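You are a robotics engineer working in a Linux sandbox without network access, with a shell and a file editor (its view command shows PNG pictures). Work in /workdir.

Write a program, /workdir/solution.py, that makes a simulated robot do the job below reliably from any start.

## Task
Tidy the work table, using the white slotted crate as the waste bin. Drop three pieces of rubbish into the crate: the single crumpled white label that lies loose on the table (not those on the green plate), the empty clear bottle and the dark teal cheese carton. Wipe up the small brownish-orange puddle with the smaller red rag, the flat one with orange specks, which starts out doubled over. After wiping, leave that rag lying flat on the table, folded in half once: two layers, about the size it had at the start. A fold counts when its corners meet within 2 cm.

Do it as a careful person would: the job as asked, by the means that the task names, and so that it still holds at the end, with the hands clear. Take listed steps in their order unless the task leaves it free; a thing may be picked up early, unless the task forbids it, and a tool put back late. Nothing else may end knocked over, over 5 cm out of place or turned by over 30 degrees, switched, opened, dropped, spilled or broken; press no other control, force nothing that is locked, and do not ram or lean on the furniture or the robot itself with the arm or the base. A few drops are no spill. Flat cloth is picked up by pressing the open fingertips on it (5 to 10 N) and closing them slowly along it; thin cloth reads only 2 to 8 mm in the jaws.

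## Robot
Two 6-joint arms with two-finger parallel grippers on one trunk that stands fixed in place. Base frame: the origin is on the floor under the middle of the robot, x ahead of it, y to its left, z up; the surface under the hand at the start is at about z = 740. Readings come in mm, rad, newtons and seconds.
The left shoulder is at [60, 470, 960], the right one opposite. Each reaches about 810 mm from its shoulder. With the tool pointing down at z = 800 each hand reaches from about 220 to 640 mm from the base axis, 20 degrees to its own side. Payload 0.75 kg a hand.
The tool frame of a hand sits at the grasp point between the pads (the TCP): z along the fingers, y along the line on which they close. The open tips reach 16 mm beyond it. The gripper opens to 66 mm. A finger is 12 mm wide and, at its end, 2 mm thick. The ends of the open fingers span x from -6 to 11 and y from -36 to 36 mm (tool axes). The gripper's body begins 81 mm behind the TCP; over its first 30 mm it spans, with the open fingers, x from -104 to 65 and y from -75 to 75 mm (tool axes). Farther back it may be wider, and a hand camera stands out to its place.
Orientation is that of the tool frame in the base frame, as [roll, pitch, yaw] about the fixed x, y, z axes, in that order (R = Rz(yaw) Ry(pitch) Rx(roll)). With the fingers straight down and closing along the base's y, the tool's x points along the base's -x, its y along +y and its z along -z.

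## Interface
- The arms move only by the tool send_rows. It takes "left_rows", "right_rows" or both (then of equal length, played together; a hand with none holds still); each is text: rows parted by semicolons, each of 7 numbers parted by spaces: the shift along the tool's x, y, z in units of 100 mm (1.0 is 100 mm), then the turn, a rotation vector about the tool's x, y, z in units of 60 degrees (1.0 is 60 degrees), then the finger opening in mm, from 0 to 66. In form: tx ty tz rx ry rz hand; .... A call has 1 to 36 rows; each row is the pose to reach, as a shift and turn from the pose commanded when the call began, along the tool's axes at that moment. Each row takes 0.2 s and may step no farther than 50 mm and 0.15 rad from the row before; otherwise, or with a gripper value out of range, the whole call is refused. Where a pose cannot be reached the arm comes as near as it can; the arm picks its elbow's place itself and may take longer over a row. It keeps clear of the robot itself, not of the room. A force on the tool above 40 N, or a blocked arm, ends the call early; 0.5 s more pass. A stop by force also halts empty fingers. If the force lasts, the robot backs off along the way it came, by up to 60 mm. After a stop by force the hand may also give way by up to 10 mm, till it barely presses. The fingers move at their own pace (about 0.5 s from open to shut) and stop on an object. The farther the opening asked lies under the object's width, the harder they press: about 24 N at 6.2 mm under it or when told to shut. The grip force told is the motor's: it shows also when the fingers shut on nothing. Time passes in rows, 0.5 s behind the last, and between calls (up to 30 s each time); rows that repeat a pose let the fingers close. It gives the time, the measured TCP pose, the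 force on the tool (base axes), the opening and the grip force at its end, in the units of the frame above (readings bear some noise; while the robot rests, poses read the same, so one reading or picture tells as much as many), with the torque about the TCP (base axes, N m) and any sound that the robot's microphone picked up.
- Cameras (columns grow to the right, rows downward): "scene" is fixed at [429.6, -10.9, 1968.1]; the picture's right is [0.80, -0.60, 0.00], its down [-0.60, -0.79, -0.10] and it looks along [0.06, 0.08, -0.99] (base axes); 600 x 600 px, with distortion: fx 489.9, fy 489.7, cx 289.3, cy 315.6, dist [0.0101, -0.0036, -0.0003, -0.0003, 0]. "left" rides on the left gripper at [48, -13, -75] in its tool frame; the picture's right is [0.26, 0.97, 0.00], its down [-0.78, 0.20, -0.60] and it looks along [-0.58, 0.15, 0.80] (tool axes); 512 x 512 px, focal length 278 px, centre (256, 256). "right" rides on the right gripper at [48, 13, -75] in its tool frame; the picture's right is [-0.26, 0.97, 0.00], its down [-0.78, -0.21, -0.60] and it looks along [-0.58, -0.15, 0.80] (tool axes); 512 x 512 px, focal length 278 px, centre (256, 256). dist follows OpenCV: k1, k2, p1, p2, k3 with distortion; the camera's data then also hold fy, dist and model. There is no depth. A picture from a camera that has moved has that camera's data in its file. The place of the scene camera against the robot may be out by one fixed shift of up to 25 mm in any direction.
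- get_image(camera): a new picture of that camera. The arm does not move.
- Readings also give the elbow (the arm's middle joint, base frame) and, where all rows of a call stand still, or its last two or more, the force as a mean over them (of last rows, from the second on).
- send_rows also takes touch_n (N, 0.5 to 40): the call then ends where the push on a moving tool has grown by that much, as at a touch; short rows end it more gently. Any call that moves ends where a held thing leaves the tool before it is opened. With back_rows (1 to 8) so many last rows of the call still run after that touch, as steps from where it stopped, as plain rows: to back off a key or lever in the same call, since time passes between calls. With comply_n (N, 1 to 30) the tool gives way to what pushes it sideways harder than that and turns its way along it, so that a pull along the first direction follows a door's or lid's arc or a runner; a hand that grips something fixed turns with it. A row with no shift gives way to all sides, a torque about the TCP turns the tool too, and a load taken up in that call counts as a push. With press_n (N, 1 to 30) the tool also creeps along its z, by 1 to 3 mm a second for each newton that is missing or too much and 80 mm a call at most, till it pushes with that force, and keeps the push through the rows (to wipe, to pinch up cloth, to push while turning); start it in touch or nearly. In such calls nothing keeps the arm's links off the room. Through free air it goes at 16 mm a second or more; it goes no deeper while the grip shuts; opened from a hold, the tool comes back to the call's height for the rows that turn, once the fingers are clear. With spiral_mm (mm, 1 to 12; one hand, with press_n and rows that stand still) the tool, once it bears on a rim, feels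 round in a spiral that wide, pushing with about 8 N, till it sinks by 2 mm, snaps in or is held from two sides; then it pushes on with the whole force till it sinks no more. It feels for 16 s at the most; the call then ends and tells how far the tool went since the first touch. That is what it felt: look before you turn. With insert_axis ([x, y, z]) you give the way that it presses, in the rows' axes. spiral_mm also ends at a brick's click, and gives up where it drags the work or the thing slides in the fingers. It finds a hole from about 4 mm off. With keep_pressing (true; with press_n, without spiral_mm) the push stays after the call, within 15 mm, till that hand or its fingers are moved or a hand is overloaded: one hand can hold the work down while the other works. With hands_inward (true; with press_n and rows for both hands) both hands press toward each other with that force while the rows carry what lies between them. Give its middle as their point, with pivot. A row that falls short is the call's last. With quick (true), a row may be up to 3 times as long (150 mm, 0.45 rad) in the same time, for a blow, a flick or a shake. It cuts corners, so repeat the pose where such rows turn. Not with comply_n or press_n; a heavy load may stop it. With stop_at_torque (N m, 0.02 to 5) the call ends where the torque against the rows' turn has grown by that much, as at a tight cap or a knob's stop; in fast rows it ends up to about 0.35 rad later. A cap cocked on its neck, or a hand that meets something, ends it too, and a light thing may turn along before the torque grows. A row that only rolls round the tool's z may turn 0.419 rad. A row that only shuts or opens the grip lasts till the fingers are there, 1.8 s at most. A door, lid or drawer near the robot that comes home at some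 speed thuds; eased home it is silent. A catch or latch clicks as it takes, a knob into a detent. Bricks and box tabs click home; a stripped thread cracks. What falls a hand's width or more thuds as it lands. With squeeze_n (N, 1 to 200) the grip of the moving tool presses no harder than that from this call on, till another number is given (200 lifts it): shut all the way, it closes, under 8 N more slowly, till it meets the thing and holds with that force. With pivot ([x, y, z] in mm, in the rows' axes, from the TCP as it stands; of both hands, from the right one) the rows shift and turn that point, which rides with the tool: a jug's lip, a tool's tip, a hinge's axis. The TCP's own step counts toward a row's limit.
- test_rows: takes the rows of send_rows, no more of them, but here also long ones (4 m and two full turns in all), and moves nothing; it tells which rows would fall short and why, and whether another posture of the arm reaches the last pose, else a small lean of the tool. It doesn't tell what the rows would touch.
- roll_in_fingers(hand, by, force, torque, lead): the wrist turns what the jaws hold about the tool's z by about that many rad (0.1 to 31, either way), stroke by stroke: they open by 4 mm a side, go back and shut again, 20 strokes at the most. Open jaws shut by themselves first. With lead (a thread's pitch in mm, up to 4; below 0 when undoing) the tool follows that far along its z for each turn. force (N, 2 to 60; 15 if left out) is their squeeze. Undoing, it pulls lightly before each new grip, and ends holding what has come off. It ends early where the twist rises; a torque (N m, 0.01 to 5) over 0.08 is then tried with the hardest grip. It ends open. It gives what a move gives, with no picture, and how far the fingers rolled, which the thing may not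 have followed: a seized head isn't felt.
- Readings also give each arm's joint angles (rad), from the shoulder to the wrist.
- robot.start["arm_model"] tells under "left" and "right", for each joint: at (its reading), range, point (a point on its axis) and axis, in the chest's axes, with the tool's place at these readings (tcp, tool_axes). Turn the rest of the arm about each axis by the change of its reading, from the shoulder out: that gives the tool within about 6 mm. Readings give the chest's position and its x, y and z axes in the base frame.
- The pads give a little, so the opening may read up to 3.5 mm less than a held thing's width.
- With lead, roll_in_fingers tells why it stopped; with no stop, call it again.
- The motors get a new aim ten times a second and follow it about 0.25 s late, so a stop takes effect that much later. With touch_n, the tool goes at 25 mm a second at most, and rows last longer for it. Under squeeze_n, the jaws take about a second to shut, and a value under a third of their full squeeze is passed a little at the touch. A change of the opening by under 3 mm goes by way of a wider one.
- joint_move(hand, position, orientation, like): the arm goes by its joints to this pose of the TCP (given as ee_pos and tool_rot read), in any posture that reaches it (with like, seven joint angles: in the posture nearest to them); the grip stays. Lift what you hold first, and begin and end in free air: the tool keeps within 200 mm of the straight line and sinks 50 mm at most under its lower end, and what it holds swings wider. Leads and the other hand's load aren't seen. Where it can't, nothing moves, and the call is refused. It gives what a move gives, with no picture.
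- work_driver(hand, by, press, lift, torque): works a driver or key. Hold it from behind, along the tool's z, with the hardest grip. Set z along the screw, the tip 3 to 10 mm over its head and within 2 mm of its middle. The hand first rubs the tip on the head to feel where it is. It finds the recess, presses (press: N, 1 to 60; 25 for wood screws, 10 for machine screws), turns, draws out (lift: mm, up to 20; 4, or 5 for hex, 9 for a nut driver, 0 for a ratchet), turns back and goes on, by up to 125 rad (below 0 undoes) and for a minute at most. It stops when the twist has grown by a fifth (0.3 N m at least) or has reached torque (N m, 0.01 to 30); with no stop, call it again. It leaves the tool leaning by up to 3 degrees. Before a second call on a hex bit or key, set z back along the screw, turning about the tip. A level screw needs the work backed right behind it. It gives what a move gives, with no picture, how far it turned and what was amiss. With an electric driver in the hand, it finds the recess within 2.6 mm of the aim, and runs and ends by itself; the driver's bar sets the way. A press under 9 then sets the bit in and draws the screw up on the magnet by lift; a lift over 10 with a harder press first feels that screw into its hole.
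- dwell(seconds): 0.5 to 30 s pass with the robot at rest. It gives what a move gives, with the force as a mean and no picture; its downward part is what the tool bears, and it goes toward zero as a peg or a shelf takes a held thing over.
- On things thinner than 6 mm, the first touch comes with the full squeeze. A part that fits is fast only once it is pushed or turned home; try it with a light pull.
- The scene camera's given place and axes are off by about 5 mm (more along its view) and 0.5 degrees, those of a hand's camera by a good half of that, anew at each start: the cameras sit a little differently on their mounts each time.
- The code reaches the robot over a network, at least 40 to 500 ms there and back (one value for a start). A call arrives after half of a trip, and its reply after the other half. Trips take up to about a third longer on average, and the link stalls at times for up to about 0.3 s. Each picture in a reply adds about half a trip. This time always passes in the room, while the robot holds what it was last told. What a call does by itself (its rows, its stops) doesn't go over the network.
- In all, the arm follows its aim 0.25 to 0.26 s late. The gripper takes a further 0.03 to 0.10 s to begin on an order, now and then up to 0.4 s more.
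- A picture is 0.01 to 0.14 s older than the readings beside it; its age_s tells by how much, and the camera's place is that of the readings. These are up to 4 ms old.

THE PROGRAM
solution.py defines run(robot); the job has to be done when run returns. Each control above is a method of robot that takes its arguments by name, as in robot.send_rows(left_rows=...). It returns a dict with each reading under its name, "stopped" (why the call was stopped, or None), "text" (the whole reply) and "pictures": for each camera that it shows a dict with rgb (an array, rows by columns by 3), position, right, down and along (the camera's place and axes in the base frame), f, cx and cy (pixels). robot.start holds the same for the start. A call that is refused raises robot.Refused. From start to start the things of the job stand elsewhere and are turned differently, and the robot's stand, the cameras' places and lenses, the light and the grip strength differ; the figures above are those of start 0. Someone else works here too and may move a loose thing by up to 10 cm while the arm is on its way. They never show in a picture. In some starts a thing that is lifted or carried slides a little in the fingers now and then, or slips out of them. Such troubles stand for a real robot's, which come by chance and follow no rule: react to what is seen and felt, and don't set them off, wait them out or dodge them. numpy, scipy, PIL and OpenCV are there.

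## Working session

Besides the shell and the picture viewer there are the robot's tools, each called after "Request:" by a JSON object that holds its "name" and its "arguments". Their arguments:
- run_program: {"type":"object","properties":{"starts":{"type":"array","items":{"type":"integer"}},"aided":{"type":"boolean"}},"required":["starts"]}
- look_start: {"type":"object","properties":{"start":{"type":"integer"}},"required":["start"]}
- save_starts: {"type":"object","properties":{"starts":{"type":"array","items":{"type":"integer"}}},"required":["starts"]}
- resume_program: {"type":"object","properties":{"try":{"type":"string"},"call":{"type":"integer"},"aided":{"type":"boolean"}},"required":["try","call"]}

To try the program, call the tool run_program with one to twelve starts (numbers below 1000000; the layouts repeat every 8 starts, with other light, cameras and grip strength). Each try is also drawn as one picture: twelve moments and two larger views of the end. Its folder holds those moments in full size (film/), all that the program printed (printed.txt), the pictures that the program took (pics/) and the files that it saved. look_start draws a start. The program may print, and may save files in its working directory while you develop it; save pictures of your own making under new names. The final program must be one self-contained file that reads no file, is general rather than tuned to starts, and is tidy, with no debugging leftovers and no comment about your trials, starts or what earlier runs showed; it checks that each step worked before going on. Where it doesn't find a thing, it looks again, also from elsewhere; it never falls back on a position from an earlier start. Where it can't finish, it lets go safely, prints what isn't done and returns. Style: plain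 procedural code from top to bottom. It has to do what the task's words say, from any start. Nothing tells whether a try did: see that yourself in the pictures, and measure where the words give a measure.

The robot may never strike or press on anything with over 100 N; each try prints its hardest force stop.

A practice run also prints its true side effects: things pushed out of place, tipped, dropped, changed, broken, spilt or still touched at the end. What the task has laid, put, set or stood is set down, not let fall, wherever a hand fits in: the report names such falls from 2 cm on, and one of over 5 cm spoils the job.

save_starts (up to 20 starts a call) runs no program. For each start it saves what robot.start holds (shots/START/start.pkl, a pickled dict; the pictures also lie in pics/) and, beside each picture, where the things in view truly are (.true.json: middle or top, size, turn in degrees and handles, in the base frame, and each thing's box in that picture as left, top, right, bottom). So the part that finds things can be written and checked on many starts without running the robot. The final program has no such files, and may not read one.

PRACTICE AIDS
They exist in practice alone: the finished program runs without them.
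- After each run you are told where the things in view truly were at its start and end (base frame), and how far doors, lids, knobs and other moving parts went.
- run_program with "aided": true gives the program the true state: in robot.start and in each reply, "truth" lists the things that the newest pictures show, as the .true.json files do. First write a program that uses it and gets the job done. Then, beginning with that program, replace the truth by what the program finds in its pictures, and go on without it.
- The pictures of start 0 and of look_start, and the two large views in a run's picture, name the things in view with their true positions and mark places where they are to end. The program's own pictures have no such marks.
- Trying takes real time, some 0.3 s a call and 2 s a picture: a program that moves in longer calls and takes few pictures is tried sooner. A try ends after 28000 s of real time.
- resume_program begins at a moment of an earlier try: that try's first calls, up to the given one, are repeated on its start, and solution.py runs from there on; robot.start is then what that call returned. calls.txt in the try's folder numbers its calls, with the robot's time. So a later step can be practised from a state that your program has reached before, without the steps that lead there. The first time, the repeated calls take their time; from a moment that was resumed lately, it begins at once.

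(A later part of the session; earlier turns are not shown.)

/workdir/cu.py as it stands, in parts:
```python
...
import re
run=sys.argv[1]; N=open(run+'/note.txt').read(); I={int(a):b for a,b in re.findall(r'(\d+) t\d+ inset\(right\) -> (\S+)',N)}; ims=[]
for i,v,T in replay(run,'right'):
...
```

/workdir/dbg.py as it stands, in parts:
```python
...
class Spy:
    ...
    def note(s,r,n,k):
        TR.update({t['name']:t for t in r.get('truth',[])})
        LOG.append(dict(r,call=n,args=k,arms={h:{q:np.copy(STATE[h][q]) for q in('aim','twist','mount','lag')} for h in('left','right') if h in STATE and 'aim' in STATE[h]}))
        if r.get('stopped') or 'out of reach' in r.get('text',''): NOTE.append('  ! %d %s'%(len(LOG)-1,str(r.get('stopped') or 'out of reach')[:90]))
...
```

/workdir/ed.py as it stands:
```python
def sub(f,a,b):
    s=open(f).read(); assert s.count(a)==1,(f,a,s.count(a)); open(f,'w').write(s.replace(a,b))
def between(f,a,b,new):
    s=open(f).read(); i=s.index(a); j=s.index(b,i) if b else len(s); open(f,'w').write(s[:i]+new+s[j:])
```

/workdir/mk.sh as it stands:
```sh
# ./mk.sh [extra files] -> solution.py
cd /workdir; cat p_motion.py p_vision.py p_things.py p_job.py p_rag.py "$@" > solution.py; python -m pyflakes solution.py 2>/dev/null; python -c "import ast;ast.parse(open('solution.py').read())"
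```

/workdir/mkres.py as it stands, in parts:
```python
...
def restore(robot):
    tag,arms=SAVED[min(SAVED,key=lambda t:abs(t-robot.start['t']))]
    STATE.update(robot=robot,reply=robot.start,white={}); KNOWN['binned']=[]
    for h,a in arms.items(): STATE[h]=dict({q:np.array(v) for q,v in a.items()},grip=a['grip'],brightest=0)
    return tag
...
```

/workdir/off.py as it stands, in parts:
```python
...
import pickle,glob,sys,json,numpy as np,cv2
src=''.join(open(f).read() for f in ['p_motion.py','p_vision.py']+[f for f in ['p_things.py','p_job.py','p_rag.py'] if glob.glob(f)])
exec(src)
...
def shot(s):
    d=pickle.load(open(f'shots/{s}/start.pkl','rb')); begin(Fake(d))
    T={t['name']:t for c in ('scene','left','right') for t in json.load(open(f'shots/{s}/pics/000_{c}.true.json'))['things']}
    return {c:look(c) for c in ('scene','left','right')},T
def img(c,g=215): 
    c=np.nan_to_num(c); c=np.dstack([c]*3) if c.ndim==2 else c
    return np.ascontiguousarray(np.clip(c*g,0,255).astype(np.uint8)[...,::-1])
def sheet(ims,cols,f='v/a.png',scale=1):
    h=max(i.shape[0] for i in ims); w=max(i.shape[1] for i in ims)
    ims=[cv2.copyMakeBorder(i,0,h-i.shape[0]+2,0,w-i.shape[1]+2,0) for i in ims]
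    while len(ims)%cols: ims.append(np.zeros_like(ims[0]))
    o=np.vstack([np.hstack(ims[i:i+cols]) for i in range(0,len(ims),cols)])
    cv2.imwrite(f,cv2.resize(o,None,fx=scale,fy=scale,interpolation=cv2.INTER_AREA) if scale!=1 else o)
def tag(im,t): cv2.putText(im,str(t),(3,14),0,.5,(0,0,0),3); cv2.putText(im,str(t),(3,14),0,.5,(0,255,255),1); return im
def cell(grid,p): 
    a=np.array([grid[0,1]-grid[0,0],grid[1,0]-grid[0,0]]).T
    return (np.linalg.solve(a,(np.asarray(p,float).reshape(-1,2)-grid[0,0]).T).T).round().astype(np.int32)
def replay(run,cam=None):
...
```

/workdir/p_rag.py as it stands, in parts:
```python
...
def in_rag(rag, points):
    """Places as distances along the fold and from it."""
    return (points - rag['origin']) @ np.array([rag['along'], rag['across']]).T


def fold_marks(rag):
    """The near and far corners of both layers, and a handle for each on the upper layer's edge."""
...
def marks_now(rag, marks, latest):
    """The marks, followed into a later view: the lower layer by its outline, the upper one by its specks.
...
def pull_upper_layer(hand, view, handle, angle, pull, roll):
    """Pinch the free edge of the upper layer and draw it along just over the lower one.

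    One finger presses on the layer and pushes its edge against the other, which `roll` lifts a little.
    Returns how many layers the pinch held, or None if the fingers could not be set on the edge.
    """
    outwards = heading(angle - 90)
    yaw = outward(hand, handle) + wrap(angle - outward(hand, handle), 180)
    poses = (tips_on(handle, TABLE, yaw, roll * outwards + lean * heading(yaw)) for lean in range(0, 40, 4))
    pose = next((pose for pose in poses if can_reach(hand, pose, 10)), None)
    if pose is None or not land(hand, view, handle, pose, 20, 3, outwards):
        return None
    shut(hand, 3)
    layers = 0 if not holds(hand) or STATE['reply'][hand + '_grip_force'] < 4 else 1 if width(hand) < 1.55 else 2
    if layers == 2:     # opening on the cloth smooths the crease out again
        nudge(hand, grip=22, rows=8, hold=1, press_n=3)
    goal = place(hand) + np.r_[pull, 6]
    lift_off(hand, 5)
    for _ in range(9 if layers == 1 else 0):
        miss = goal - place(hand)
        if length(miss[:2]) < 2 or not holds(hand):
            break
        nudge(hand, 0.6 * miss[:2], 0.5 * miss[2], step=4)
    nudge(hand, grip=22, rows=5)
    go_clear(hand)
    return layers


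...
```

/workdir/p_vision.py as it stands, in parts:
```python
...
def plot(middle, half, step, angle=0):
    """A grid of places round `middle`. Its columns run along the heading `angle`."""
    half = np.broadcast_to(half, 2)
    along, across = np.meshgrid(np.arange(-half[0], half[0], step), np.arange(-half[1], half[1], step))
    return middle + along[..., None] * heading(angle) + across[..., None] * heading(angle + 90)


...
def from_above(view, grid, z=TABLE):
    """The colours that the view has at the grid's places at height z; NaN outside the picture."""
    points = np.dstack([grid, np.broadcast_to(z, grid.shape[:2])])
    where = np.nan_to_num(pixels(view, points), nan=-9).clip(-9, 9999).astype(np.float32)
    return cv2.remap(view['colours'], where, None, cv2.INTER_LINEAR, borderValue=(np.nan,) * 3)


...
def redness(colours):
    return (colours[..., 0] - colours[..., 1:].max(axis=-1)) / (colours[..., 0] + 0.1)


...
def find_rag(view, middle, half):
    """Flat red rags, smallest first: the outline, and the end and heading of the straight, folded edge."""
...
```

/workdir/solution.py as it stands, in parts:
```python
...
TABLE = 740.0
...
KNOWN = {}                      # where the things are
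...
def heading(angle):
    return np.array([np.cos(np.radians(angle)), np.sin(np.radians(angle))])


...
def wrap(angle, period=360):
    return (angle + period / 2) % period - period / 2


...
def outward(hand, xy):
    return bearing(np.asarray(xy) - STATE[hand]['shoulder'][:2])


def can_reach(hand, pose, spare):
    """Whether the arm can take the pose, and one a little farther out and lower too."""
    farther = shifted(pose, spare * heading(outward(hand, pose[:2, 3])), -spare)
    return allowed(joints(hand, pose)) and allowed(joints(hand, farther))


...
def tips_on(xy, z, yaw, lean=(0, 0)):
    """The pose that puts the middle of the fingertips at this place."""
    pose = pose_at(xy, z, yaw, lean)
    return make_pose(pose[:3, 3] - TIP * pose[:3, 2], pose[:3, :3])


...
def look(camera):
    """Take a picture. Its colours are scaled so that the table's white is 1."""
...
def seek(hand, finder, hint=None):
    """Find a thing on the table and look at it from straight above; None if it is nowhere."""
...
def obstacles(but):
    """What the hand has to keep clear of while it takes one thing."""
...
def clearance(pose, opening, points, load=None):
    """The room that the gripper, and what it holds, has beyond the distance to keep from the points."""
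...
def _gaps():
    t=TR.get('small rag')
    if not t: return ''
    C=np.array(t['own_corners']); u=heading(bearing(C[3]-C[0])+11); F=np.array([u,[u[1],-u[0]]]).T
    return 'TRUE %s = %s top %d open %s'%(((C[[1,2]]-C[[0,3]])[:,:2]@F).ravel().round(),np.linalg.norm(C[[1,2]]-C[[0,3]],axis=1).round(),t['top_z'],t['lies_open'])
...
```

Request:
{"name": "resume_program", "arguments": {"try": "041_start169", "call": 83, "aided": true}}

```text
start 169: the program crashed; ended at 117 s after 0 calls; force stops 0; side effects: none; picture: runs/042_start169/film.png
truly, at the start (base frame, mm): crumpled label middle [360.0, 250.0, 742.0], its own corners [[342.0, 270.0, 740.0], [338.0, 233.0, 742.0], [378.0, 230.0, 742.0], [382.0, 266.0, 740.0]], 100% lying open; slotted crate middle [785.0, 295.0, 812.0], turned -91.0 degrees; empty bottle middle [426.0, 203.0, 817.0], turned -29.0 degrees; cheese carton middle [320.0, 150.0, 757.0], turned -90.0 degrees; small rag middle [380.0, 30.0, 742.0], its own corners [[278.0, 26.0, 740.0], [300.0, 30.0, 743.0], [465.0, -14.0, 744.0], [446.0, -42.0, 740.0]], 69% lying open; white work table top [587.0, -34.0, 740.0], turned -90.0 degrees; bottle cap middle [426.0, 203.0, 888.0], turned -29.0 degrees; glue cap middle [461.0, -221.0, 753.0], turned -57.0 degrees; paper label middle [526.0, -125.0, 750.0], its own corners [[505.0, -142.0, 756.0], [510.0, -103.0, 756.0], [548.0, -107.0, 746.0], [543.0, -147.0, 745.0]], 100% lying open; paper label middle [542.0, -92.0, 751.0], its own corners [[557.0, -115.0, 745.0], [565.0, -76.0, 748.0], [528.0, -70.0, 762.0], [518.0, -107.0, 753.0]], 100% lying open; paper label middle [540.0, -102.0, 751.0], its own corners [[516.0, -91.0, 761.0], [552.0, -76.0, 752.0], [566.0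, -113.0, 746.0], [528.0, -127.0, 749.0]], 100% lying open; paper label middle [537.0, -156.0, 748.0], its own corners [[516.0, -138.0, 753.0], [520.0, -178.0, 753.0], [559.0, -174.0, 746.0], [554.0, -134.0, 743.0]], 100% lying open; paper label middle [545.0, -169.0, 748.0], its own corners [[521.0, -154.0, 751.0], [531.0, -193.0, 753.0], [569.0, -183.0, 746.0], [559.0, -144.0, 745.0]], 100% lying open; paper label middle [554.0, -143.0, 745.0], its own corners [[566.0, -169.0, 744.0], [529.0, -155.0, 750.0], [543.0, -118.0, 746.0], [580.0, -132.0, 743.0]], 100% lying open; paper label middle [565.0, -113.0, 745.0], its own corners [[575.0, -139.0, 744.0], [591.0, -102.0, 744.0], [554.0, -87.0, 749.0], [539.0, -124.0, 748.0]], 100% lying open; paper label middle [581.0, -65.0, 750.0], its own corners [[608.0, -57.0, 750.0], [573.0, -39.0, 759.0], [554.0, -73.0, 751.0], [589.0, -91.0, 743.0]], 100% lying open
truly, at the end (base frame, mm): crumpled label middle [360.0, 250.0, 742.0], its own corners [[342.0, 270.0, 740.0], [338.0, 233.0, 742.0], [378.0, 230.0, 742.0], [382.0, 266.0, 740.0]], 100% lying open; slotted crate middle [785.0, 295.0, 812.0], turned -91.0 degrees; empty bottle middle [426.0, 203.0, 817.0], turned -29.0 degrees; cheese carton middle [320.0, 150.0, 757.0], turned -90.0 degrees; small rag middle [330.0, -178.0, 743.0], its own corners [[232.0, -178.0, 740.0], [256.0, -187.0, 743.0], [400.0, -241.0, 744.0], [396.0, -242.0, 740.0]], 59% lying open; white work table top [587.0, -34.0, 740.0], turned -90.0 degrees; glue cap middle [461.0, -221.0, 753.0], turned -57.0 degrees; paper label middle [526.0, -125.0, 750.0], its own corners [[505.0, -142.0, 756.0], [510.0, -103.0, 756.0], [548.0, -107.0, 746.0], [543.0, -147.0, 745.0]], 100% lying open;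 paper label middle [537.0, -156.0, 748.0], its own corners [[516.0, -138.0, 753.0], [520.0, -178.0, 753.0], [559.0, -174.0, 746.0], [554.0, -134.0, 743.0]], 100% lying open; paper label middle [545.0, -169.0, 748.0], its own corners [[521.0, -154.0, 751.0], [531.0, -193.0, 753.0], [569.0, -183.0, 746.0], [559.0, -144.0, 745.0]], 100% lying open; paper label middle [540.0, -102.0, 751.0], its own corners [[516.0, -91.0, 761.0], [552.0, -76.0, 752.0], [566.0, -113.0, 746.0], [528.0, -127.0, 749.0]], 100% lying open; paper label middle [553.0, -182.0, 749.0], its own corners [[565.0, -157.0, 746.0], [528.0, -169.0, 752.0], [542.0, -206.0, 757.0], [578.0, -195.0, 746.0]], 100% lying open; paper label middle [542.0, -92.0, 751.0], its own corners [[557.0, -115.0, 745.0], [565.0, -76.0, 748.0], [528.0, -70.0, 762.0], [518.0, -107.0, 753.0]], 100% lying open; paper label middle [556.0, -187.0, 748.0], its own corners [[583.0, -194.0, 744.0], [562.0, -160.0, 743.0], [529.0, -181.0, 751.0], [551.0, -215.0, 753.0]], 100% lying open; paper label middle [554.0, -143.0, 745.0], its own corners [[566.0, -169.0, 744.0], [529.0, -155.0, 750.0], [543.0, -118.0, 746.0], [580.0, -132.0, 743.0]], 100% lying open; paper label middle [570.0, -171.0, 745.0], its own corners [[575.0, -199.0, 747.0], [598.0, -166.0, 743.0], [565.0, -143.0, 744.0], [543.0, -176.0, 749.0]], 100% lying open
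TRUE [25.  5.  4. -2.] = [26.  6.] top 756 open 0.59 calls 1 cpu 0
Traceback (most recent call last):
  File "solution.py", line 1477, in run
    try: _run(Spy(robot))
         ~~~~^^^^^^^^^^^^
  File "solution.py", line 1483, in _run
    begin(robot); park('left')
    ~~~~~^^^^^^^
  File "solution.py", line 128, in begin
    STATE[hand]['in_camera'] = np.linalg.inv(camera_pose(robot.start['pictures'][hand])) @ measured(hand)
                                                         ~~~~~~~~~~~~~~~~~~~~~~~^^^^^^
KeyError: 'left'
```

Request:
{"name": "resume_program", "arguments": {"try": "039_start140", "call": 89, "aided": true}}

```text
start 140: the program crashed; ended at 119 s after 0 calls; force stops 0; side effects: none; picture: runs/043_start140/film.png
truly, at the start (base frame, mm): crumpled label middle [360.0, 350.0, 742.0], its own corners [[342.0, 370.0, 740.0], [338.0, 334.0, 742.0], [378.0, 330.0, 742.0], [382.0, 366.0, 740.0]], 100% lying open; slotted crate middle [716.0, 372.0, 812.0], turned -90.0 degrees; empty bottle middle [411.0, 251.0, 817.0], turned 167.0 degrees; cheese carton middle [320.0, 250.0, 757.0], turned -90.0 degrees; small rag middle [380.0, 130.0, 742.0], its own corners [[278.0, 126.0, 740.0], [300.0, 130.0, 743.0], [465.0, 86.0, 744.0], [446.0, 58.0, 740.0]], 69% lying open; white work table top [588.0, 67.0, 740.0], turned -90.0 degrees; large rag middle [320.0, -370.0, 751.0], its own corners [[279.0, -273.0, 740.0], [336.0, -466.0, 740.0], [389.0, -445.0, 740.0], [337.0, -270.0, 740.0]], 43% lying open; bottle cap middle [411.0, 251.0, 888.0], turned 167.0 degrees; paper strip middle [551.0, -281.0, 740.0], its own corners [[562.0, -274.0, 741.0], [522.0, -284.0, 740.0], [524.0, -290.0, 740.0], [578.0, -281.0, 741.0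]], 100% lying open; label sheet middle [701.0, -394.0, 741.0], its own corners [[560.0, -267.0, 740.0], [530.0, -475.0, 740.0], [840.0, -520.0, 746.0], [870.0, -313.0, 751.0]], 100% lying open; paper strip middle [706.0, -343.0, 741.0], its own corners [[593.0, -338.0, 741.0], [593.0, -341.0, 741.0], [815.0, -360.0, 744.0], [767.0, -340.0, 741.0]], 100% lying open
truly, at the end (base frame, mm): crumpled label middle [360.0, 350.0, 742.0], its own corners [[342.0, 370.0, 740.0], [338.0, 334.0, 742.0], [378.0, 330.0, 742.0], [382.0, 366.0, 740.0]], 100% lying open; slotted crate middle [716.0, 372.0, 812.0], turned -90.0 degrees; empty bottle middle [411.0, 251.0, 817.0], turned 167.0 degrees; cheese carton middle [320.0, 250.0, 757.0], turned -90.0 degrees; small rag middle [328.0, -81.0, 743.0], its own corners [[229.0, -83.0, 740.0], [252.0, -87.0, 743.0], [397.0, -144.0, 744.0], [394.0, -145.0, 740.0]], 60% lying open; white work table top [588.0, 67.0, 740.0], turned -90.0 degrees; glue cap middle [461.0, -121.0, 753.0], turned -56.0 degrees; paper label middle [526.0, -25.0, 750.0], its own corners [[505.0, -42.0, 756.0], [510.0, -2.0, 756.0], [548.0, -7.0, 746.0], [543.0, -47.0, 745.0]], 100% lying open; paper label middle [537.0, -56.0, 748.0], its own corners [[516.0, -38.0, 753.0], [520.0, -78.0, 753.0], [559.0, -73.0, 746.0], [554.0, -34.0, 743.0]], 100% lying open; paper label middle [545.0, -68.0, 748.0], its own corners [[521.0, -54.0, 751.0], [531.0, -92.0, 753.0], [569.0, -83.0, 746.0], [559.0, -44.0, 745.0]], 100% lying open; paper label middle [540.0, -1.0, 751.0], its own corners [[516.0, 9.0, 761.0], [552.0, 24.0, 752.0], [566.0, -12.0, 746.0], [528.0, -27.0, 749.0]], 100% lying open; paper label middle [553.0, -82.0, 749.0], its own corners [[565.0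, -57.0, 746.0], [528.0, -69.0, 752.0], [542.0, -106.0, 757.0], [578.0, -94.0, 746.0]], 100% lying open; paper label middle [542.0, 9.0, 751.0], its own corners [[557.0, -15.0, 745.0], [565.0, 24.0, 748.0], [528.0, 31.0, 762.0], [518.0, -7.0, 753.0]], 100% lying open; paper label middle [556.0, -87.0, 748.0], its own corners [[583.0, -93.0, 744.0], [562.0, -60.0, 743.0], [529.0, -81.0, 751.0], [551.0, -115.0, 753.0]], 100% lying open; paper label middle [554.0, -43.0, 745.0], its own corners [[566.0, -69.0, 744.0], [529.0, -55.0, 750.0], [543.0, -17.0, 746.0], [580.0, -32.0, 743.0]], 100% lying open; paper label middle [570.0, -71.0, 745.0], its own corners [[575.0, -99.0, 747.0], [598.0, -66.0, 743.0], [565.0, -43.0, 744.0], [543.0, -76.0, 749.0]], 100% lying open
TRUE [23.  0.  3. -1.] = [24.  5.] top 754 open 0.6 calls 1 cpu 0
Traceback (most recent call last):
  File "solution.py", line 1477, in run
    try: _run(Spy(robot))
         ~~~~^^^^^^^^^^^^
  File "solution.py", line 1483, in _run
    begin(robot); park('left')
    ~~~~~^^^^^^^
  File "solution.py", line 128, in begin
    STATE[hand]['in_camera'] = np.linalg.inv(camera_pose(robot.start['pictures'][hand])) @ measured(hand)
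                                                         ~~~~~~~~~~~~~~~~~~~~~~~^^^^^^
KeyError: 'left'
```

```bash
cd /workdir && python mkres.py x_sp.py 041_start169:82 039_start140:88 040_start175:177 && grep -c "def spread" solution.py
```

```text
1
```

Request:
{"name": "resume_program", "arguments": {"try": "041_start169", "call": 82, "aided": true}}

```text
start 169: the program ran to its end; ended at 164 s after 41 calls; force stops 0; side effects: none; picture: runs/044_start169/film.png
truly, at the start (base frame, mm): crumpled label middle [360.0, 250.0, 742.0], its own corners [[342.0, 270.0, 740.0], [338.0, 233.0, 742.0], [378.0, 230.0, 742.0], [382.0, 266.0, 740.0]], 100% lying open; slotted crate middle [785.0, 295.0, 812.0], turned -91.0 degrees; empty bottle middle [426.0, 203.0, 817.0], turned -29.0 degrees; cheese carton middle [320.0, 150.0, 757.0], turned -90.0 degrees; small rag middle [380.0, 30.0, 742.0], its own corners [[278.0, 26.0, 740.0], [300.0, 30.0, 743.0], [465.0, -14.0, 744.0], [446.0, -42.0, 740.0]], 69% lying open; white work table top [587.0, -34.0, 740.0], turned -90.0 degrees; bottle cap middle [426.0, 203.0, 888.0], turned -29.0 degrees; glue cap middle [461.0, -221.0, 753.0], turned -57.0 degrees; paper label middle [526.0, -125.0, 750.0], its own corners [[505.0, -142.0, 756.0], [510.0, -103.0, 756.0], [548.0, -107.0, 746.0], [543.0, -147.0, 745.0]], 100% lying open; paper label middle [542.0, -92.0, 751.0], its own corners [[557.0, -115.0, 745.0], [565.0, -76.0, 748.0], [528.0, -70.0, 762.0], [518.0, -107.0, 753.0]], 100% lying open; paper label middle [540.0, -102.0, 751.0], its own corners [[516.0, -91.0, 761.0], [552.0, -76.0, 752.0], [566.0, -113.0, 746.0], [528.0, -127.0, 749.0]], 100% lying open; paper label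 middle [537.0, -156.0, 748.0], its own corners [[516.0, -138.0, 753.0], [520.0, -178.0, 753.0], [559.0, -174.0, 746.0], [554.0, -134.0, 743.0]], 100% lying open; paper label middle [545.0, -169.0, 748.0], its own corners [[521.0, -154.0, 751.0], [531.0, -193.0, 753.0], [569.0, -183.0, 746.0], [559.0, -144.0, 745.0]], 100% lying open; paper label middle [554.0, -143.0, 745.0], its own corners [[566.0, -169.0, 744.0], [529.0, -155.0, 750.0], [543.0, -118.0, 746.0], [580.0, -132.0, 743.0]], 100% lying open; paper label middle [565.0, -113.0, 745.0], its own corners [[575.0, -139.0, 744.0], [591.0, -102.0, 744.0], [554.0, -87.0, 749.0], [539.0, -124.0, 748.0]], 100% lying open; paper label middle [581.0, -65.0, 750.0], its own corners [[608.0, -57.0, 750.0], [573.0, -39.0, 759.0], [554.0, -73.0, 751.0], [589.0, -91.0, 743.0]], 100% lying open
truly, at the end (base frame, mm): crumpled label middle [360.0, 250.0, 742.0], its own corners [[342.0, 270.0, 740.0], [338.0, 233.0, 742.0], [378.0, 230.0, 742.0], [382.0, 266.0, 740.0]], 100% lying open; slotted crate middle [785.0, 295.0, 812.0], turned -91.0 degrees; empty bottle middle [426.0, 203.0, 817.0], turned -29.0 degrees; cheese carton middle [320.0, 150.0, 757.0], turned -90.0 degrees; small rag middle [314.0, -171.0, 743.0], its own corners [[216.0, -182.0, 740.0], [238.0, -188.0, 742.0], [394.0, -223.0, 744.0], [391.0, -224.0, 740.0]], 58% lying open; white work table top [587.0, -34.0, 740.0], turned -90.0 degrees; glue cap middle [461.0, -221.0, 753.0], turned -57.0 degrees; paper label middle [526.0, -125.0, 750.0], its own corners [[505.0, -142.0, 756.0], [510.0, -103.0, 756.0], [548.0, -107.0, 746.0], [543.0, -147.0, 745.0]], 100% lying open; paper label middle [537.0, -156.0, 748.0], its own corners [[516.0, -138.0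, 753.0], [520.0, -178.0, 753.0], [559.0, -174.0, 746.0], [554.0, -134.0, 743.0]], 100% lying open; paper label middle [545.0, -169.0, 748.0], its own corners [[521.0, -154.0, 751.0], [531.0, -193.0, 753.0], [569.0, -183.0, 746.0], [559.0, -144.0, 745.0]], 100% lying open; paper label middle [540.0, -102.0, 751.0], its own corners [[516.0, -91.0, 761.0], [552.0, -76.0, 752.0], [566.0, -113.0, 746.0], [528.0, -127.0, 749.0]], 100% lying open; paper label middle [553.0, -182.0, 749.0], its own corners [[565.0, -157.0, 746.0], [528.0, -169.0, 752.0], [542.0, -206.0, 757.0], [578.0, -195.0, 746.0]], 100% lying open; paper label middle [542.0, -92.0, 751.0], its own corners [[557.0, -115.0, 745.0], [565.0, -76.0, 748.0], [528.0, -70.0, 762.0], [518.0, -107.0, 753.0]], 100% lying open; paper label middle [556.0, -187.0, 748.0], its own corners [[583.0, -194.0, 744.0], [562.0, -160.0, 743.0], [529.0, -181.0, 751.0], [551.0, -215.0, 753.0]], 100% lying open; paper label middle [554.0, -143.0, 745.0], its own corners [[566.0, -169.0, 744.0], [529.0, -155.0, 750.0], [543.0, -118.0, 746.0], [580.0, -132.0, 743.0]], 100% lying open; paper label middle [570.0, -171.0, 745.0], its own corners [[575.0, -199.0, 747.0], [598.0, -166.0, 743.0], [565.0, -143.0, 744.0], [543.0, -176.0, 749.0]], 100% lying open
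041_start169:82 TRUE [25.  5.  4. -2.] = [26.  6.] top 756 open 0.59
roll 2 F 4 lean 1 True [ 0. -2.  1. -2.  0.  0.  0.  0.] top 756 | 65.4 [-7. -4. -6. -3. -2. -5. -2. -6.] top 756 | TRUE [24.  6.  2. -0.] = [24.  4.] top 756 open 0.61
roll 2 F 4 lean 2 True [ 1. -2.  1. -2.  0.  0. -1.  0.] top 756 | 65.7 [-7. -3. -6. -4. -5. -1. -6. -1.] top 756 | TRUE [22.  5.  3. -1.] = [23.  5.] top 756 open 0.58
TRUE [22.  5.  3. -1.] = [23.  5.] top 756 open 0.58 calls 42 cpu 1
```

```bash
cd /workdir && python - <<'E'
from ed import *
between('x_sp.py',"    roll,force={",None,"""    for roll,force in ((0,8),(-1.5,8),(0,14)):
        rag=spread('right',rag,72,30,roll,force,40,66)
""")
E
python mkres.py x_sp.py 041_start169:82 039_start140:88 040_start175:177 && grep -c "def spread" solution.py
```

```text
1
```

Request:
{"name": "resume_program", "arguments": {"try": "041_start169", "call": 82, "aided": true}}

```text
start 169: the program ran to its end; ended at 181 s after 57 calls; force stops 0; side effects: none; picture: runs/045_start169/film.png
truly, at the start (base frame, mm): crumpled label middle [360.0, 250.0, 742.0], its own corners [[342.0, 270.0, 740.0], [338.0, 233.0, 742.0], [378.0, 230.0, 742.0], [382.0, 266.0, 740.0]], 100% lying open; slotted crate middle [785.0, 295.0, 812.0], turned -91.0 degrees; empty bottle middle [426.0, 203.0, 817.0], turned -29.0 degrees; cheese carton middle [320.0, 150.0, 757.0], turned -90.0 degrees; small rag middle [380.0, 30.0, 742.0], its own corners [[278.0, 26.0, 740.0], [300.0, 30.0, 743.0], [465.0, -14.0, 744.0], [446.0, -42.0, 740.0]], 69% lying open; white work table top [587.0, -34.0, 740.0], turned -90.0 degrees; bottle cap middle [426.0, 203.0, 888.0], turned -29.0 degrees; glue cap middle [461.0, -221.0, 753.0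], turned -57.0 degrees; paper label middle [526.0, -125.0, 750.0], its own corners [[505.0, -142.0, 756.0], [510.0, -103.0, 756.0], [548.0, -107.0, 746.0], [543.0, -147.0, 745.0]], 100% lying open; paper label middle [542.0, -92.0, 751.0], its own corners [[557.0, -115.0, 745.0], [565.0, -76.0, 748.0], [528.0, -70.0, 762.0], [518.0, -107.0, 753.0]], 100% lying open; paper label middle [540.0, -102.0, 751.0], its own corners [[516.0, -91.0, 761.0], [552.0, -76.0, 752.0], [566.0, -113.0, 746.0], [528.0, -127.0, 749.0]], 100% lying open; paper label middle [537.0, -156.0, 748.0], its own corners [[516.0, -138.0, 753.0], [520.0, -178.0, 753.0], [559.0, -174.0, 746.0], [554.0, -134.0, 743.0]], 100% lying open; paper label middle [545.0, -169.0, 748.0], its own corners [[521.0, -154.0, 751.0], [531.0, -193.0, 753.0], [569.0, -183.0, 746.0], [559.0, -144.0, 745.0]], 100% lying open; paper label middle [554.0, -143.0, 745.0], its own corners [[566.0, -169.0, 744.0], [529.0, -155.0, 750.0], [543.0, -118.0, 746.0], [580.0, -132.0, 743.0]], 100% lying open; paper label middle [565.0, -113.0, 745.0], its own corners [[575.0, -139.0, 744.0], [591.0, -102.0, 744.0], [554.0, -87.0, 749.0], [539.0, -124.0, 748.0]], 100% lying open; paper label middle [581.0, -65.0, 750.0], its own corners [[608.0, -57.0, 750.0], [573.0, -39.0, 759.0], [554.0, -73.0, 751.0], [589.0, -91.0, 743.0]], 100% lying open
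truly, at the end (base frame, mm): crumpled label middle [360.0, 250.0, 742.0], its own corners [[342.0, 270.0, 740.0], [338.0, 233.0, 742.0], [378.0, 230.0, 742.0], [382.0, 266.0, 740.0]], 100% lying open; slotted crate middle [785.0, 295.0, 812.0], turned -91.0 degrees; empty bottle middle [426.0, 203.0, 817.0], turned -29.0 degrees; cheese carton middle [320.0, 150.0, 757.0], turned -90.0 degrees; small rag middle [325.0, -173.0, 743.0], its own corners [[224.0, -175.0, 740.0], [243.0, -184.0, 742.0], [407.0, -226.0, 744.0], [395.0, -233.0, 740.0]], 60% lying open; white work table top [587.0, -34.0, 740.0], turned -90.0 degrees; glue cap middle [461.0, -221.0, 753.0], turned -57.0 degrees; paper label middle [526.0, -125.0, 750.0], its own corners [[505.0, -142.0, 756.0], [510.0, -103.0, 756.0], [548.0, -107.0, 746.0], [543.0, -147.0, 745.0]], 100% lying open; paper label middle [537.0, -156.0, 748.0], its own corners [[516.0, -138.0, 753.0], [520.0, -178.0, 753.0], [559.0, -174.0, 746.0], [554.0, -134.0, 743.0]], 100% lying open; paper label middle [545.0, -169.0, 748.0], its own corners [[521.0, -154.0, 751.0], [531.0, -193.0, 753.0], [569.0, -183.0, 746.0], [559.0, -144.0, 745.0]], 100% lying open; paper label middle [540.0, -102.0, 751.0], its own corners [[516.0, -91.0, 761.0], [552.0, -76.0, 752.0], [566.0, -113.0, 746.0], [528.0, -127.0, 749.0]], 100% lying open; paper label middle [553.0, -182.0, 749.0], its own corners [[565.0, -157.0, 746.0], [528.0, -169.0, 752.0], [542.0, -206.0, 757.0], [578.0, -195.0, 746.0]], 100% lying open; paper label middle [542.0, -92.0, 751.0], its own corners [[557.0, -115.0, 745.0], [565.0, -76.0, 748.0], [528.0, -70.0, 762.0], [518.0, -107.0, 753.0]], 100% lying open; paper label middle [556.0, -187.0, 748.0], its own corners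 [[583.0, -194.0, 744.0], [562.0, -160.0, 743.0], [529.0, -181.0, 751.0], [551.0, -215.0, 753.0]], 100% lying open; paper label middle [554.0, -143.0, 745.0], its own corners [[566.0, -169.0, 744.0], [529.0, -155.0, 750.0], [543.0, -118.0, 746.0], [580.0, -132.0, 743.0]], 100% lying open; paper label middle [570.0, -171.0, 745.0], its own corners [[575.0, -199.0, 747.0], [598.0, -166.0, 743.0], [565.0, -143.0, 744.0], [543.0, -176.0, 749.0]], 100% lying open
041_start169:82 TRUE [25.  5.  4. -2.] = [26.  6.] top 756 open 0.59
roll 0 F 8 lean 0 True [ 0. -3.  1. -2. -1.  1.  0.  0.] top 755 | 65.7 [ -9.  -5.  -9.  -5.   4. -16.  -3.  -6.] top 756 | TRUE [21.  5. 11. -9.] = [22. 15.] top 754 open 0.59
roll -1.5 F 8 lean 1 True [ 1. -2.  1. -1.  0.  1.  0.  0.] top 754 | 64.5 [ 9. -4.  8. -4.  5.  4. -1.  8.] top 755 | TRUE [ 20.   4.  18. -15.] = [21. 23.] top 756 open 0.59
roll 0 F 14 lean 0 True [ 3. -6.  2. -5. -1.  0. -1.  1.] top 755 | 65.1 [-5. -7. -5. -6. -1. -6.  0. -3.] top 754 | TRUE [20.  6. 11. -9.] = [21. 14.] top 752 open 0.6
TRUE [20.  6. 11. -9.] = [21. 14.] top 752 open 0.6 calls 58 cpu 2
```

```bash
cd /workdir; cat > ne.py <<'E'
from off import *
ims=[]
for run,idx in (('runs/041_start169',(None,83)),('runs/039_start140',(89,)),('runs/040_start175',(178,)),('runs/040_start163',(-1,))):
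    N=open(run+'/note.txt').read(); import re
    f=int(re.search(r'(\d+) t\d+ fold_marks',N)[1]); l=int(re.findall(r'(\d+) t\d+ marks_now',N)[-1]); idx=[f if k is None else l if k==-1 else k for k in idx]
    for i,v,T in replay(run,'right'):
        if i not in idx+[f]: continue
        rag=dict(find_rag(v,np.array(T['small rag']['centre'][:2]),180)[0],view=v)
        if i==f: rag0=rag; marks=fold_marks(rag)
        if i not in idx: continue
        now=marks if i==f else marks_now(rag0,marks,rag)
        g=plot(rag['origin']+45*rag['along']+35*rag['across'],(55,45),.4,rag['angle']); C=from_above(v,g,743); R=np.nan_to_num(C[...,0]); med=np.median(R[redness(C)>.5]); im=img(np.dstack([(R/med-.7)/.5]*3),255); im[~(redness(C)>.3)]=(120,60,0)
        for p in cell(g,[now['under'][0],now['over'][0],now['handles'][2]]): cv2.circle(im,tuple(p),2,(0,0,255),-1)
        ims.append(tag(im,run[5:]+':%d'%i)); print(in_rag(rag,now['under'][0]),in_rag(rag,now['over'][0]))
sheet(ims,5)
E
python ne.py
```

```text
[ 9.3 54.6] [28.5 44.5]
[12.4 54.2] [35.4 54.5]
[12.2 55.7] [32.9 52.3]
[ 8.8 51.6] [29.7 52. ]
[11.8 52.5] [23.4 47. ]
```

View /workdir/v/a.png

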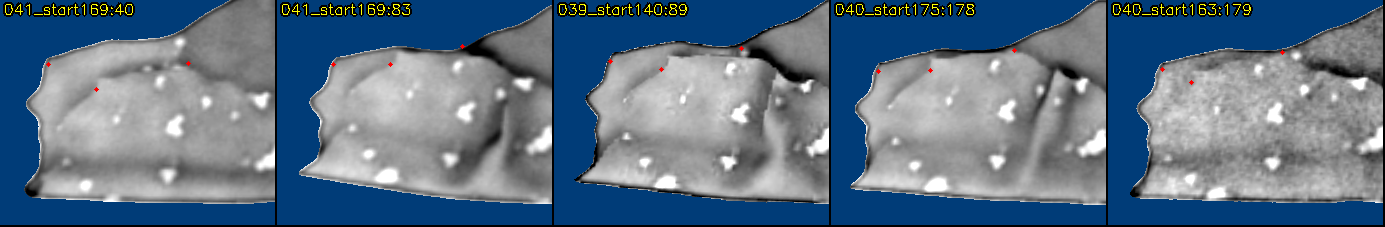

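```bash
cd /workdir && python - <<'E'
from ed import *
sub('p_rag.py','''    yaw = outward(hand, handle) + wrap(angle - outward(hand, handle), 180)
    poses = (tips_on(handle, TABLE, yaw, roll * outwards + lean * heading(yaw)) for lean in range(0, 40, 4))
    pose = next((pose for pose in poses if can_reach(hand, pose, 10)), None)
''','''    yaw = outward(hand, handle) + wrap(angle - outward(hand, handle), 180)
    poses = (tips_on(handle, TABLE, yaw + turn, roll * outwards + lean * heading(yaw + turn))
             for lean in range(0, 40, 4) for turn in (0, 180))
    stand = obstacles('rag')[0]
    pose = next((pose for pose in poses if can_reach(hand, pose, 10) and clearance(pose, 20, stand) > -8), None)
''')
E
cat > x_ne.py <<'E'


def _run(robot):
    tag=restore(robot); KNOWN.update({'not done':{}}); look('right')
    c=np.array(TR['small rag']['centre'][:2])
    rag=seek('right',find_rag,dict(middle=c,z=743,angle=350,long=210)); print(tag,_gaps())
    for k in range(2):
        c0=np.array(TR['small rag']['own_corners']); F=np.array([rag['along'],rag['across']]).T
        n=len(NOTE); spot=rag['origin']+26*rag['along']+49*rag['across']
        r=pull_upper_layer('right',rag['view'],spot,rag['angle']-40,-10*rag['along']-2*rag['across'],4)
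        rag=seek('right',find_rag,rag)
        print(r,[x.split('->')[1].strip()[-14:] for x in NOTE[n:] if 'inset' in x or 'shut' in x],((np.array(TR['small rag']['own_corners'])-c0)[:,:2]@F).ravel().round(),_gaps())
        if r==1: break
E
python mkres.py x_ne.py 041_start169:82 039_start140:88 040_start175:177 && grep -c "spot=rag" solution.py
python - <<'E'
import os; os.chdir('/workdir')
exec(open('off.py').read()); shot(0)
st=obstacles('rag')[0]
for xy in ((250,-180),(245,-85),(250,-235),(316,-220),(280,-90)):
  for a in ((-56,124) if xy[0]<260 else (-13,167)):
    print(xy,a,[(l,can_reach('right',p,10),int(clearance(p,20,st))) for l in (0,4,8) for p in [tips_on(xy,TABLE,a,4*heading((a if a<0 else a-180)-90)+l*heading(a))]])
E
```

```text
1
(250, -180) -56 [(0, np.True_, -13), (4, np.True_, -18), (8, np.True_, -23)]
(250, -180) 124 [(0, np.True_, -16), (4, np.True_, -10), (8, np.True_, -9)]
(245, -85) -56 [(0, np.True_, -14), (4, np.True_, -17), (8, np.True_, -23)]
(245, -85) 124 [(0, np.True_, -16), (4, np.True_, -12), (8, np.True_, -10)]
(250, -235) -56 [(0, np.True_, -14), (4, np.True_, -18), (8, np.True_, -22)]
(250, -235) 124 [(0, np.True_, -16), (4, np.True_, -11), (8, np.True_, -9)]
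(316, -220) -13 [(0, np.True_, 26), (4, np.True_, 22), (8, np.True_, 17)]
(316, -220) 167 [(0, np.True_, -3), (4, np.True_, 2), (8, np.True_, 5)]
(280, -90) -13 [(0, np.True_, -1), (4, np.True_, -8), (8, np.True_, -13)]
(280, -90) 167 [(0, np.True_, -18), (4, np.True_, -11), (8, np.True_, -3)]
```

```bash
cd /workdir && python - <<'E'
exec(open('off.py').read()); shot(0)
st=obstacles('rag')[0]
for xy in ((250,-180),(245,-85),(250,-235),(280,-90)):
  for a in ((-56,124) if xy[0]<260 else (-13,)):
    print(xy,a,[(l,int(can_reach('right',p,10)),int(clearance(p,20,st))) for l in (-16,-12,-8,-4,12,16) for p in [tips_on(xy,TABLE,a,4*heading((a if a<0 else a-180)-90)+l*heading(a))]])
E
python - <<'E'
import cv2,numpy as np,glob
f=sorted(glob.glob('/workdir/runs/040_start175/film/*'))
print(f[-4:]); a=cv2.imread(f[-4]); print(a.shape); cv2.imwrite('/workdir/v/a.png',a)
E
```

```text
(250, -180) -56 [(-16, 1, -7), (-12, 1, -9), (-8, 1, -9), (-4, 1, -10), (12, 1, -26), (16, 1, -29)]
(250, -180) 124 [(-16, 1, -30), (-12, 1, -31), (-8, 1, -29), (-4, 1, -23), (12, 1, -9), (16, 1, -7)]
(245, -85) -56 [(-16, 1, -7), (-12, 1, -9), (-8, 1, -10), (-4, 1, -11), (12, 1, -27), (16, 1, -30)]
(245, -85) 124 [(-16, 1, -30), (-12, 1, -31), (-8, 1, -30), (-4, 1, -23), (12, 1, -9), (16, 1, -7)]
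(250, -235) -56 [(-16, 1, -7), (-12, 1, -7), (-8, 1, -9), (-4, 1, -11), (12, 1, -25), (16, 1, -28)]
(250, -235) 124 [(-16, 1, -32), (-12, 1, -31), (-8, 1, -28), (-4, 1, -22), (12, 1, -7), (16, 1, -7)]
(280, -90) -13 [(-16, 1, 15), (-12, 1, 10), (-8, 1, 5), (-4, 1, 4), (12, 1, -17), (16, 1, -25)]
['/workdir/runs/040_start175/film/08_211s.png', '/workdir/runs/040_start175/film/09_241s.png', '/workdir/runs/040_start175/film/10_300s.png', '/workdir/runs/040_start175/film/11_357s.png']
(400, 640, 3)
```

View /workdir/v/a.png

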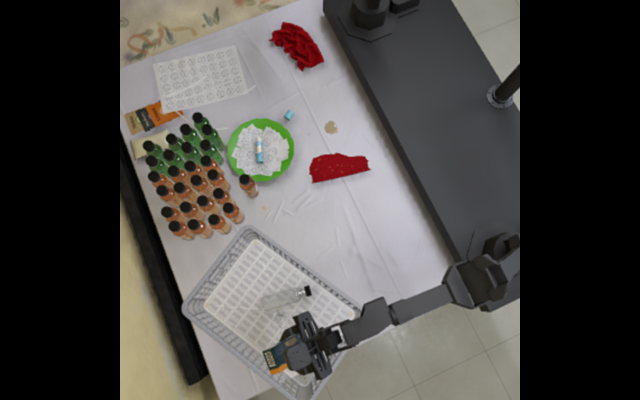

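```bash
cd /workdir && python - <<'E'
from ed import *
between('p_rag.py','    poses = (tips_on(handle, TABLE, yaw + turn','    if pose is None or not land','''    poses = (tips_on(handle, TABLE, yaw, roll * outwards + lean * heading(yaw)) for lean in range(0, 40, 4))
    stand = obstacles('rag')[0]
    pose = next((pose for pose in poses if can_reach(hand, pose, 10) and clearance(pose, 20, stand) > -10), None)
''')
E
python mkres.py x_ne.py 041_start169:82 039_start140:88 040_start175:177 && grep -c "spot=rag" solution.py
```

```text
1
```

Request:
{"name": "resume_program", "arguments": {"try": "041_start169", "call": 82, "aided": true}}

```text
start 169: the program ran to its end; ended at 242 s after 97 calls; force stops 0; side effects: none; picture: runs/046_start169/film.png
truly, at the start (base frame, mm): crumpled label middle [360.0, 250.0, 742.0], its own corners [[342.0, 270.0, 740.0], [338.0, 233.0, 742.0], [378.0, 230.0, 742.0], [382.0, 266.0, 740.0]], 100% lying open; slotted crate middle [785.0, 295.0, 812.0], turned -91.0 degrees; empty bottle middle [426.0, 203.0, 817.0], turned -29.0 degrees; cheese carton middle [320.0, 150.0, 757.0], turned -90.0 degrees; small rag middle [380.0, 30.0, 742.0], its own corners [[278.0, 26.0, 740.0], [300.0, 30.0, 743.0], [465.0, -14.0, 744.0], [446.0, -42.0, 740.0]], 69% lying open; white work table top [587.0, -34.0, 740.0], turned -90.0 degrees; bottle cap middle [426.0, 203.0, 888.0], turned -29.0 degrees; glue cap middle [461.0, -221.0, 753.0], turned -57.0 degrees; paper label middle [526.0, -125.0, 750.0], its own corners [[505.0, -142.0, 756.0], [510.0, -103.0, 756.0], [548.0, -107.0, 746.0], [543.0, -147.0, 745.0]], 100% lying open; paper label middle [542.0, -92.0, 751.0], its own corners [[557.0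, -115.0, 745.0], [565.0, -76.0, 748.0], [528.0, -70.0, 762.0], [518.0, -107.0, 753.0]], 100% lying open; paper label middle [540.0, -102.0, 751.0], its own corners [[516.0, -91.0, 761.0], [552.0, -76.0, 752.0], [566.0, -113.0, 746.0], [528.0, -127.0, 749.0]], 100% lying open; paper label middle [537.0, -156.0, 748.0], its own corners [[516.0, -138.0, 753.0], [520.0, -178.0, 753.0], [559.0, -174.0, 746.0], [554.0, -134.0, 743.0]], 100% lying open; paper label middle [545.0, -169.0, 748.0], its own corners [[521.0, -154.0, 751.0], [531.0, -193.0, 753.0], [569.0, -183.0, 746.0], [559.0, -144.0, 745.0]], 100% lying open; paper label middle [554.0, -143.0, 745.0], its own corners [[566.0, -169.0, 744.0], [529.0, -155.0, 750.0], [543.0, -118.0, 746.0], [580.0, -132.0, 743.0]], 100% lying open; paper label middle [565.0, -113.0, 745.0], its own corners [[575.0, -139.0, 744.0], [591.0, -102.0, 744.0], [554.0, -87.0, 749.0], [539.0, -124.0, 748.0]], 100% lying open; paper label middle [581.0, -65.0, 750.0], its own corners [[608.0, -57.0, 750.0], [573.0, -39.0, 759.0], [554.0, -73.0, 751.0], [589.0, -91.0, 743.0]], 100% lying open
truly, at the end (base frame, mm): crumpled label middle [360.0, 250.0, 742.0], its own corners [[342.0, 270.0, 740.0], [338.0, 233.0, 742.0], [378.0, 230.0, 742.0], [382.0, 266.0, 740.0]], 100% lying open; slotted crate middle [785.0, 295.0, 812.0], turned -91.0 degrees; empty bottle middle [426.0, 203.0, 817.0], turned -29.0 degrees; cheese carton middle [320.0, 150.0, 757.0], turned -90.0 degrees; small rag middle [319.0, -178.0, 743.0], its own corners [[222.0, -200.0, 740.0], [243.0, -204.0, 742.0], [404.0, -222.0, 744.0], [401.0, -223.0, 740.0]], 59% lying open; white work table top [587.0, -34.0, 740.0], turned -90.0 degrees; glue cap middle [461.0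, -221.0, 753.0], turned -57.0 degrees; paper label middle [526.0, -125.0, 750.0], its own corners [[505.0, -142.0, 756.0], [510.0, -103.0, 756.0], [548.0, -107.0, 746.0], [543.0, -147.0, 745.0]], 100% lying open; paper label middle [537.0, -156.0, 748.0], its own corners [[516.0, -138.0, 753.0], [520.0, -178.0, 753.0], [559.0, -174.0, 746.0], [554.0, -134.0, 743.0]], 100% lying open; paper label middle [545.0, -169.0, 748.0], its own corners [[521.0, -154.0, 751.0], [531.0, -193.0, 753.0], [569.0, -183.0, 746.0], [559.0, -144.0, 745.0]], 100% lying open; paper label middle [540.0, -102.0, 751.0], its own corners [[516.0, -91.0, 761.0], [552.0, -76.0, 752.0], [566.0, -113.0, 746.0], [528.0, -127.0, 749.0]], 100% lying open; paper label middle [553.0, -182.0, 749.0], its own corners [[565.0, -157.0, 746.0], [528.0, -169.0, 752.0], [542.0, -206.0, 757.0], [578.0, -195.0, 746.0]], 100% lying open; paper label middle [542.0, -92.0, 751.0], its own corners [[557.0, -115.0, 745.0], [565.0, -76.0, 748.0], [528.0, -70.0, 762.0], [518.0, -107.0, 753.0]], 100% lying open; paper label middle [556.0, -187.0, 748.0], its own corners [[583.0, -194.0, 744.0], [562.0, -160.0, 743.0], [529.0, -181.0, 751.0], [551.0, -215.0, 753.0]], 100% lying open; paper label middle [554.0, -143.0, 745.0], its own corners [[566.0, -169.0, 744.0], [529.0, -155.0, 750.0], [543.0, -118.0, 746.0], [580.0, -132.0, 743.0]], 100% lying open; paper label middle [570.0, -171.0, 745.0], its own corners [[575.0, -199.0, 747.0], [598.0, -166.0, 743.0], [565.0, -143.0, 744.0], [543.0, -176.0, 749.0]], 100% lying open
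041_start169:82 TRUE [25.  5.  4. -2.] = [26.  6.] top 756 open 0.59
0 ['11.4', '10.6', '9.3', '] w 0.0 g 20.9'] [ -4.  12.  -6.  10.  -1. -11.  -0. -11.] TRUE [23.  6.  3. -1.] = [24.  5.] top 756 open 0.59
None ['3.8', '6.6', '12.9', '4.2'] [-1. 12. -4. 10.  1. -8.  1. -8.] TRUE [21.  5.  3. -1.] = [21.  5.] top 756 open 0.59
TRUE [21.  5.  3. -1.] = [21.  5.] top 756 open 0.59 calls 98 cpu 2
```

Request:
{"name": "resume_program", "arguments": {"try": "039_start140", "call": 88, "aided": true}}

```text
start 140: the program ran to its end; ended at 197 s after 65 calls; force stops 0; side effects: none; picture: runs/047_start140/film.png
truly, at the start (base frame, mm): crumpled label middle [360.0, 350.0, 742.0], its own corners [[342.0, 370.0, 740.0], [338.0, 334.0, 742.0], [378.0, 330.0, 742.0], [382.0, 366.0, 740.0]], 100% lying open; slotted crate middle [716.0, 372.0, 812.0], turned -90.0 degrees; empty bottle middle [411.0, 251.0, 817.0], turned 167.0 degrees; cheese carton middle [320.0, 250.0, 757.0], turned -90.0 degrees; small rag middle [380.0, 130.0, 742.0], its own corners [[278.0, 126.0, 740.0], [300.0, 130.0, 743.0], [465.0, 86.0, 744.0], [446.0, 58.0, 740.0]], 69% lying open; white work table top [588.0, 67.0, 740.0], turned -90.0 degrees; large rag middle [320.0, -370.0, 751.0], its own corners [[279.0, -273.0, 740.0], [336.0, -466.0, 740.0], [389.0, -445.0, 740.0], [337.0, -270.0, 740.0]], 43% lying open; bottle cap middle [411.0, 251.0, 888.0], turned 167.0 degrees; paper strip middle [551.0, -281.0, 740.0], its own corners [[562.0, -274.0, 741.0], [522.0, -284.0, 740.0], [524.0, -290.0, 740.0], [578.0, -281.0, 741.0]], 100% lying open; label sheet middle [701.0, -394.0, 741.0], its own corners [[560.0, -267.0, 740.0], [530.0, -475.0, 740.0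], [840.0, -520.0, 746.0], [870.0, -313.0, 751.0]], 100% lying open; paper strip middle [706.0, -343.0, 741.0], its own corners [[593.0, -338.0, 741.0], [593.0, -341.0, 741.0], [815.0, -360.0, 744.0], [767.0, -340.0, 741.0]], 100% lying open
truly, at the end (base frame, mm): crumpled label middle [360.0, 350.0, 742.0], its own corners [[342.0, 370.0, 740.0], [338.0, 334.0, 742.0], [378.0, 330.0, 742.0], [382.0, 366.0, 740.0]], 100% lying open; slotted crate middle [716.0, 372.0, 812.0], turned -90.0 degrees; empty bottle middle [411.0, 251.0, 817.0], turned 167.0 degrees; cheese carton middle [320.0, 250.0, 757.0], turned -90.0 degrees; small rag middle [322.0, -81.0, 743.0], its own corners [[224.0, -93.0, 740.0], [236.0, -88.0, 742.0], [400.0, -135.0, 744.0], [397.0, -137.0, 740.0]], 60% lying open; white work table top [588.0, 67.0, 740.0], turned -90.0 degrees; glue cap middle [461.0, -121.0, 753.0], turned -56.0 degrees; paper label middle [526.0, -25.0, 750.0], its own corners [[505.0, -42.0, 756.0], [510.0, -2.0, 756.0], [548.0, -7.0, 746.0], [543.0, -47.0, 745.0]], 100% lying open; paper label middle [537.0, -56.0, 748.0], its own corners [[516.0, -38.0, 753.0], [520.0, -78.0, 753.0], [559.0, -73.0, 746.0], [554.0, -34.0, 743.0]], 100% lying open; paper label middle [545.0, -68.0, 748.0], its own corners [[521.0, -54.0, 751.0], [531.0, -92.0, 753.0], [569.0, -83.0, 746.0], [559.0, -44.0, 745.0]], 100% lying open; paper label middle [540.0, -1.0, 751.0], its own corners [[516.0, 9.0, 761.0], [552.0, 24.0, 752.0], [566.0, -12.0, 746.0], [528.0, -27.0, 749.0]], 100% lying open; paper label middle [553.0, -82.0, 749.0], its own corners [[565.0, -57.0, 746.0], [528.0, -69.0, 752.0], [542.0, -106.0, 757.0], [578.0, -94.0, 746.0]], 100% lying open; paper label middle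 [542.0, 9.0, 751.0], its own corners [[557.0, -15.0, 745.0], [565.0, 24.0, 748.0], [528.0, 31.0, 762.0], [518.0, -7.0, 753.0]], 100% lying open; paper label middle [556.0, -87.0, 748.0], its own corners [[583.0, -93.0, 744.0], [562.0, -60.0, 743.0], [529.0, -81.0, 751.0], [551.0, -115.0, 753.0]], 100% lying open; paper label middle [554.0, -43.0, 745.0], its own corners [[566.0, -69.0, 744.0], [529.0, -55.0, 750.0], [543.0, -17.0, 746.0], [580.0, -32.0, 743.0]], 100% lying open; paper label middle [570.0, -71.0, 745.0], its own corners [[575.0, -99.0, 747.0], [598.0, -66.0, 743.0], [565.0, -43.0, 744.0], [543.0, -76.0, 749.0]], 100% lying open
039_start140:88 TRUE [23.  0.  3. -1.] = [24.  5.] top 754 open 0.6
1 ['5.7', '7.5', '6.9', '9.2', '] w 0.6 g 32.4'] [ -2.  11. -15.   5.   0.  -9.   1.  -9.] TRUE [12. -6.  3. -2.] = [13.  5.] top 756 open 0.6
TRUE [12. -6.  3. -2.] = [13.  5.] top 756 open 0.6 calls 66 cpu 1
```

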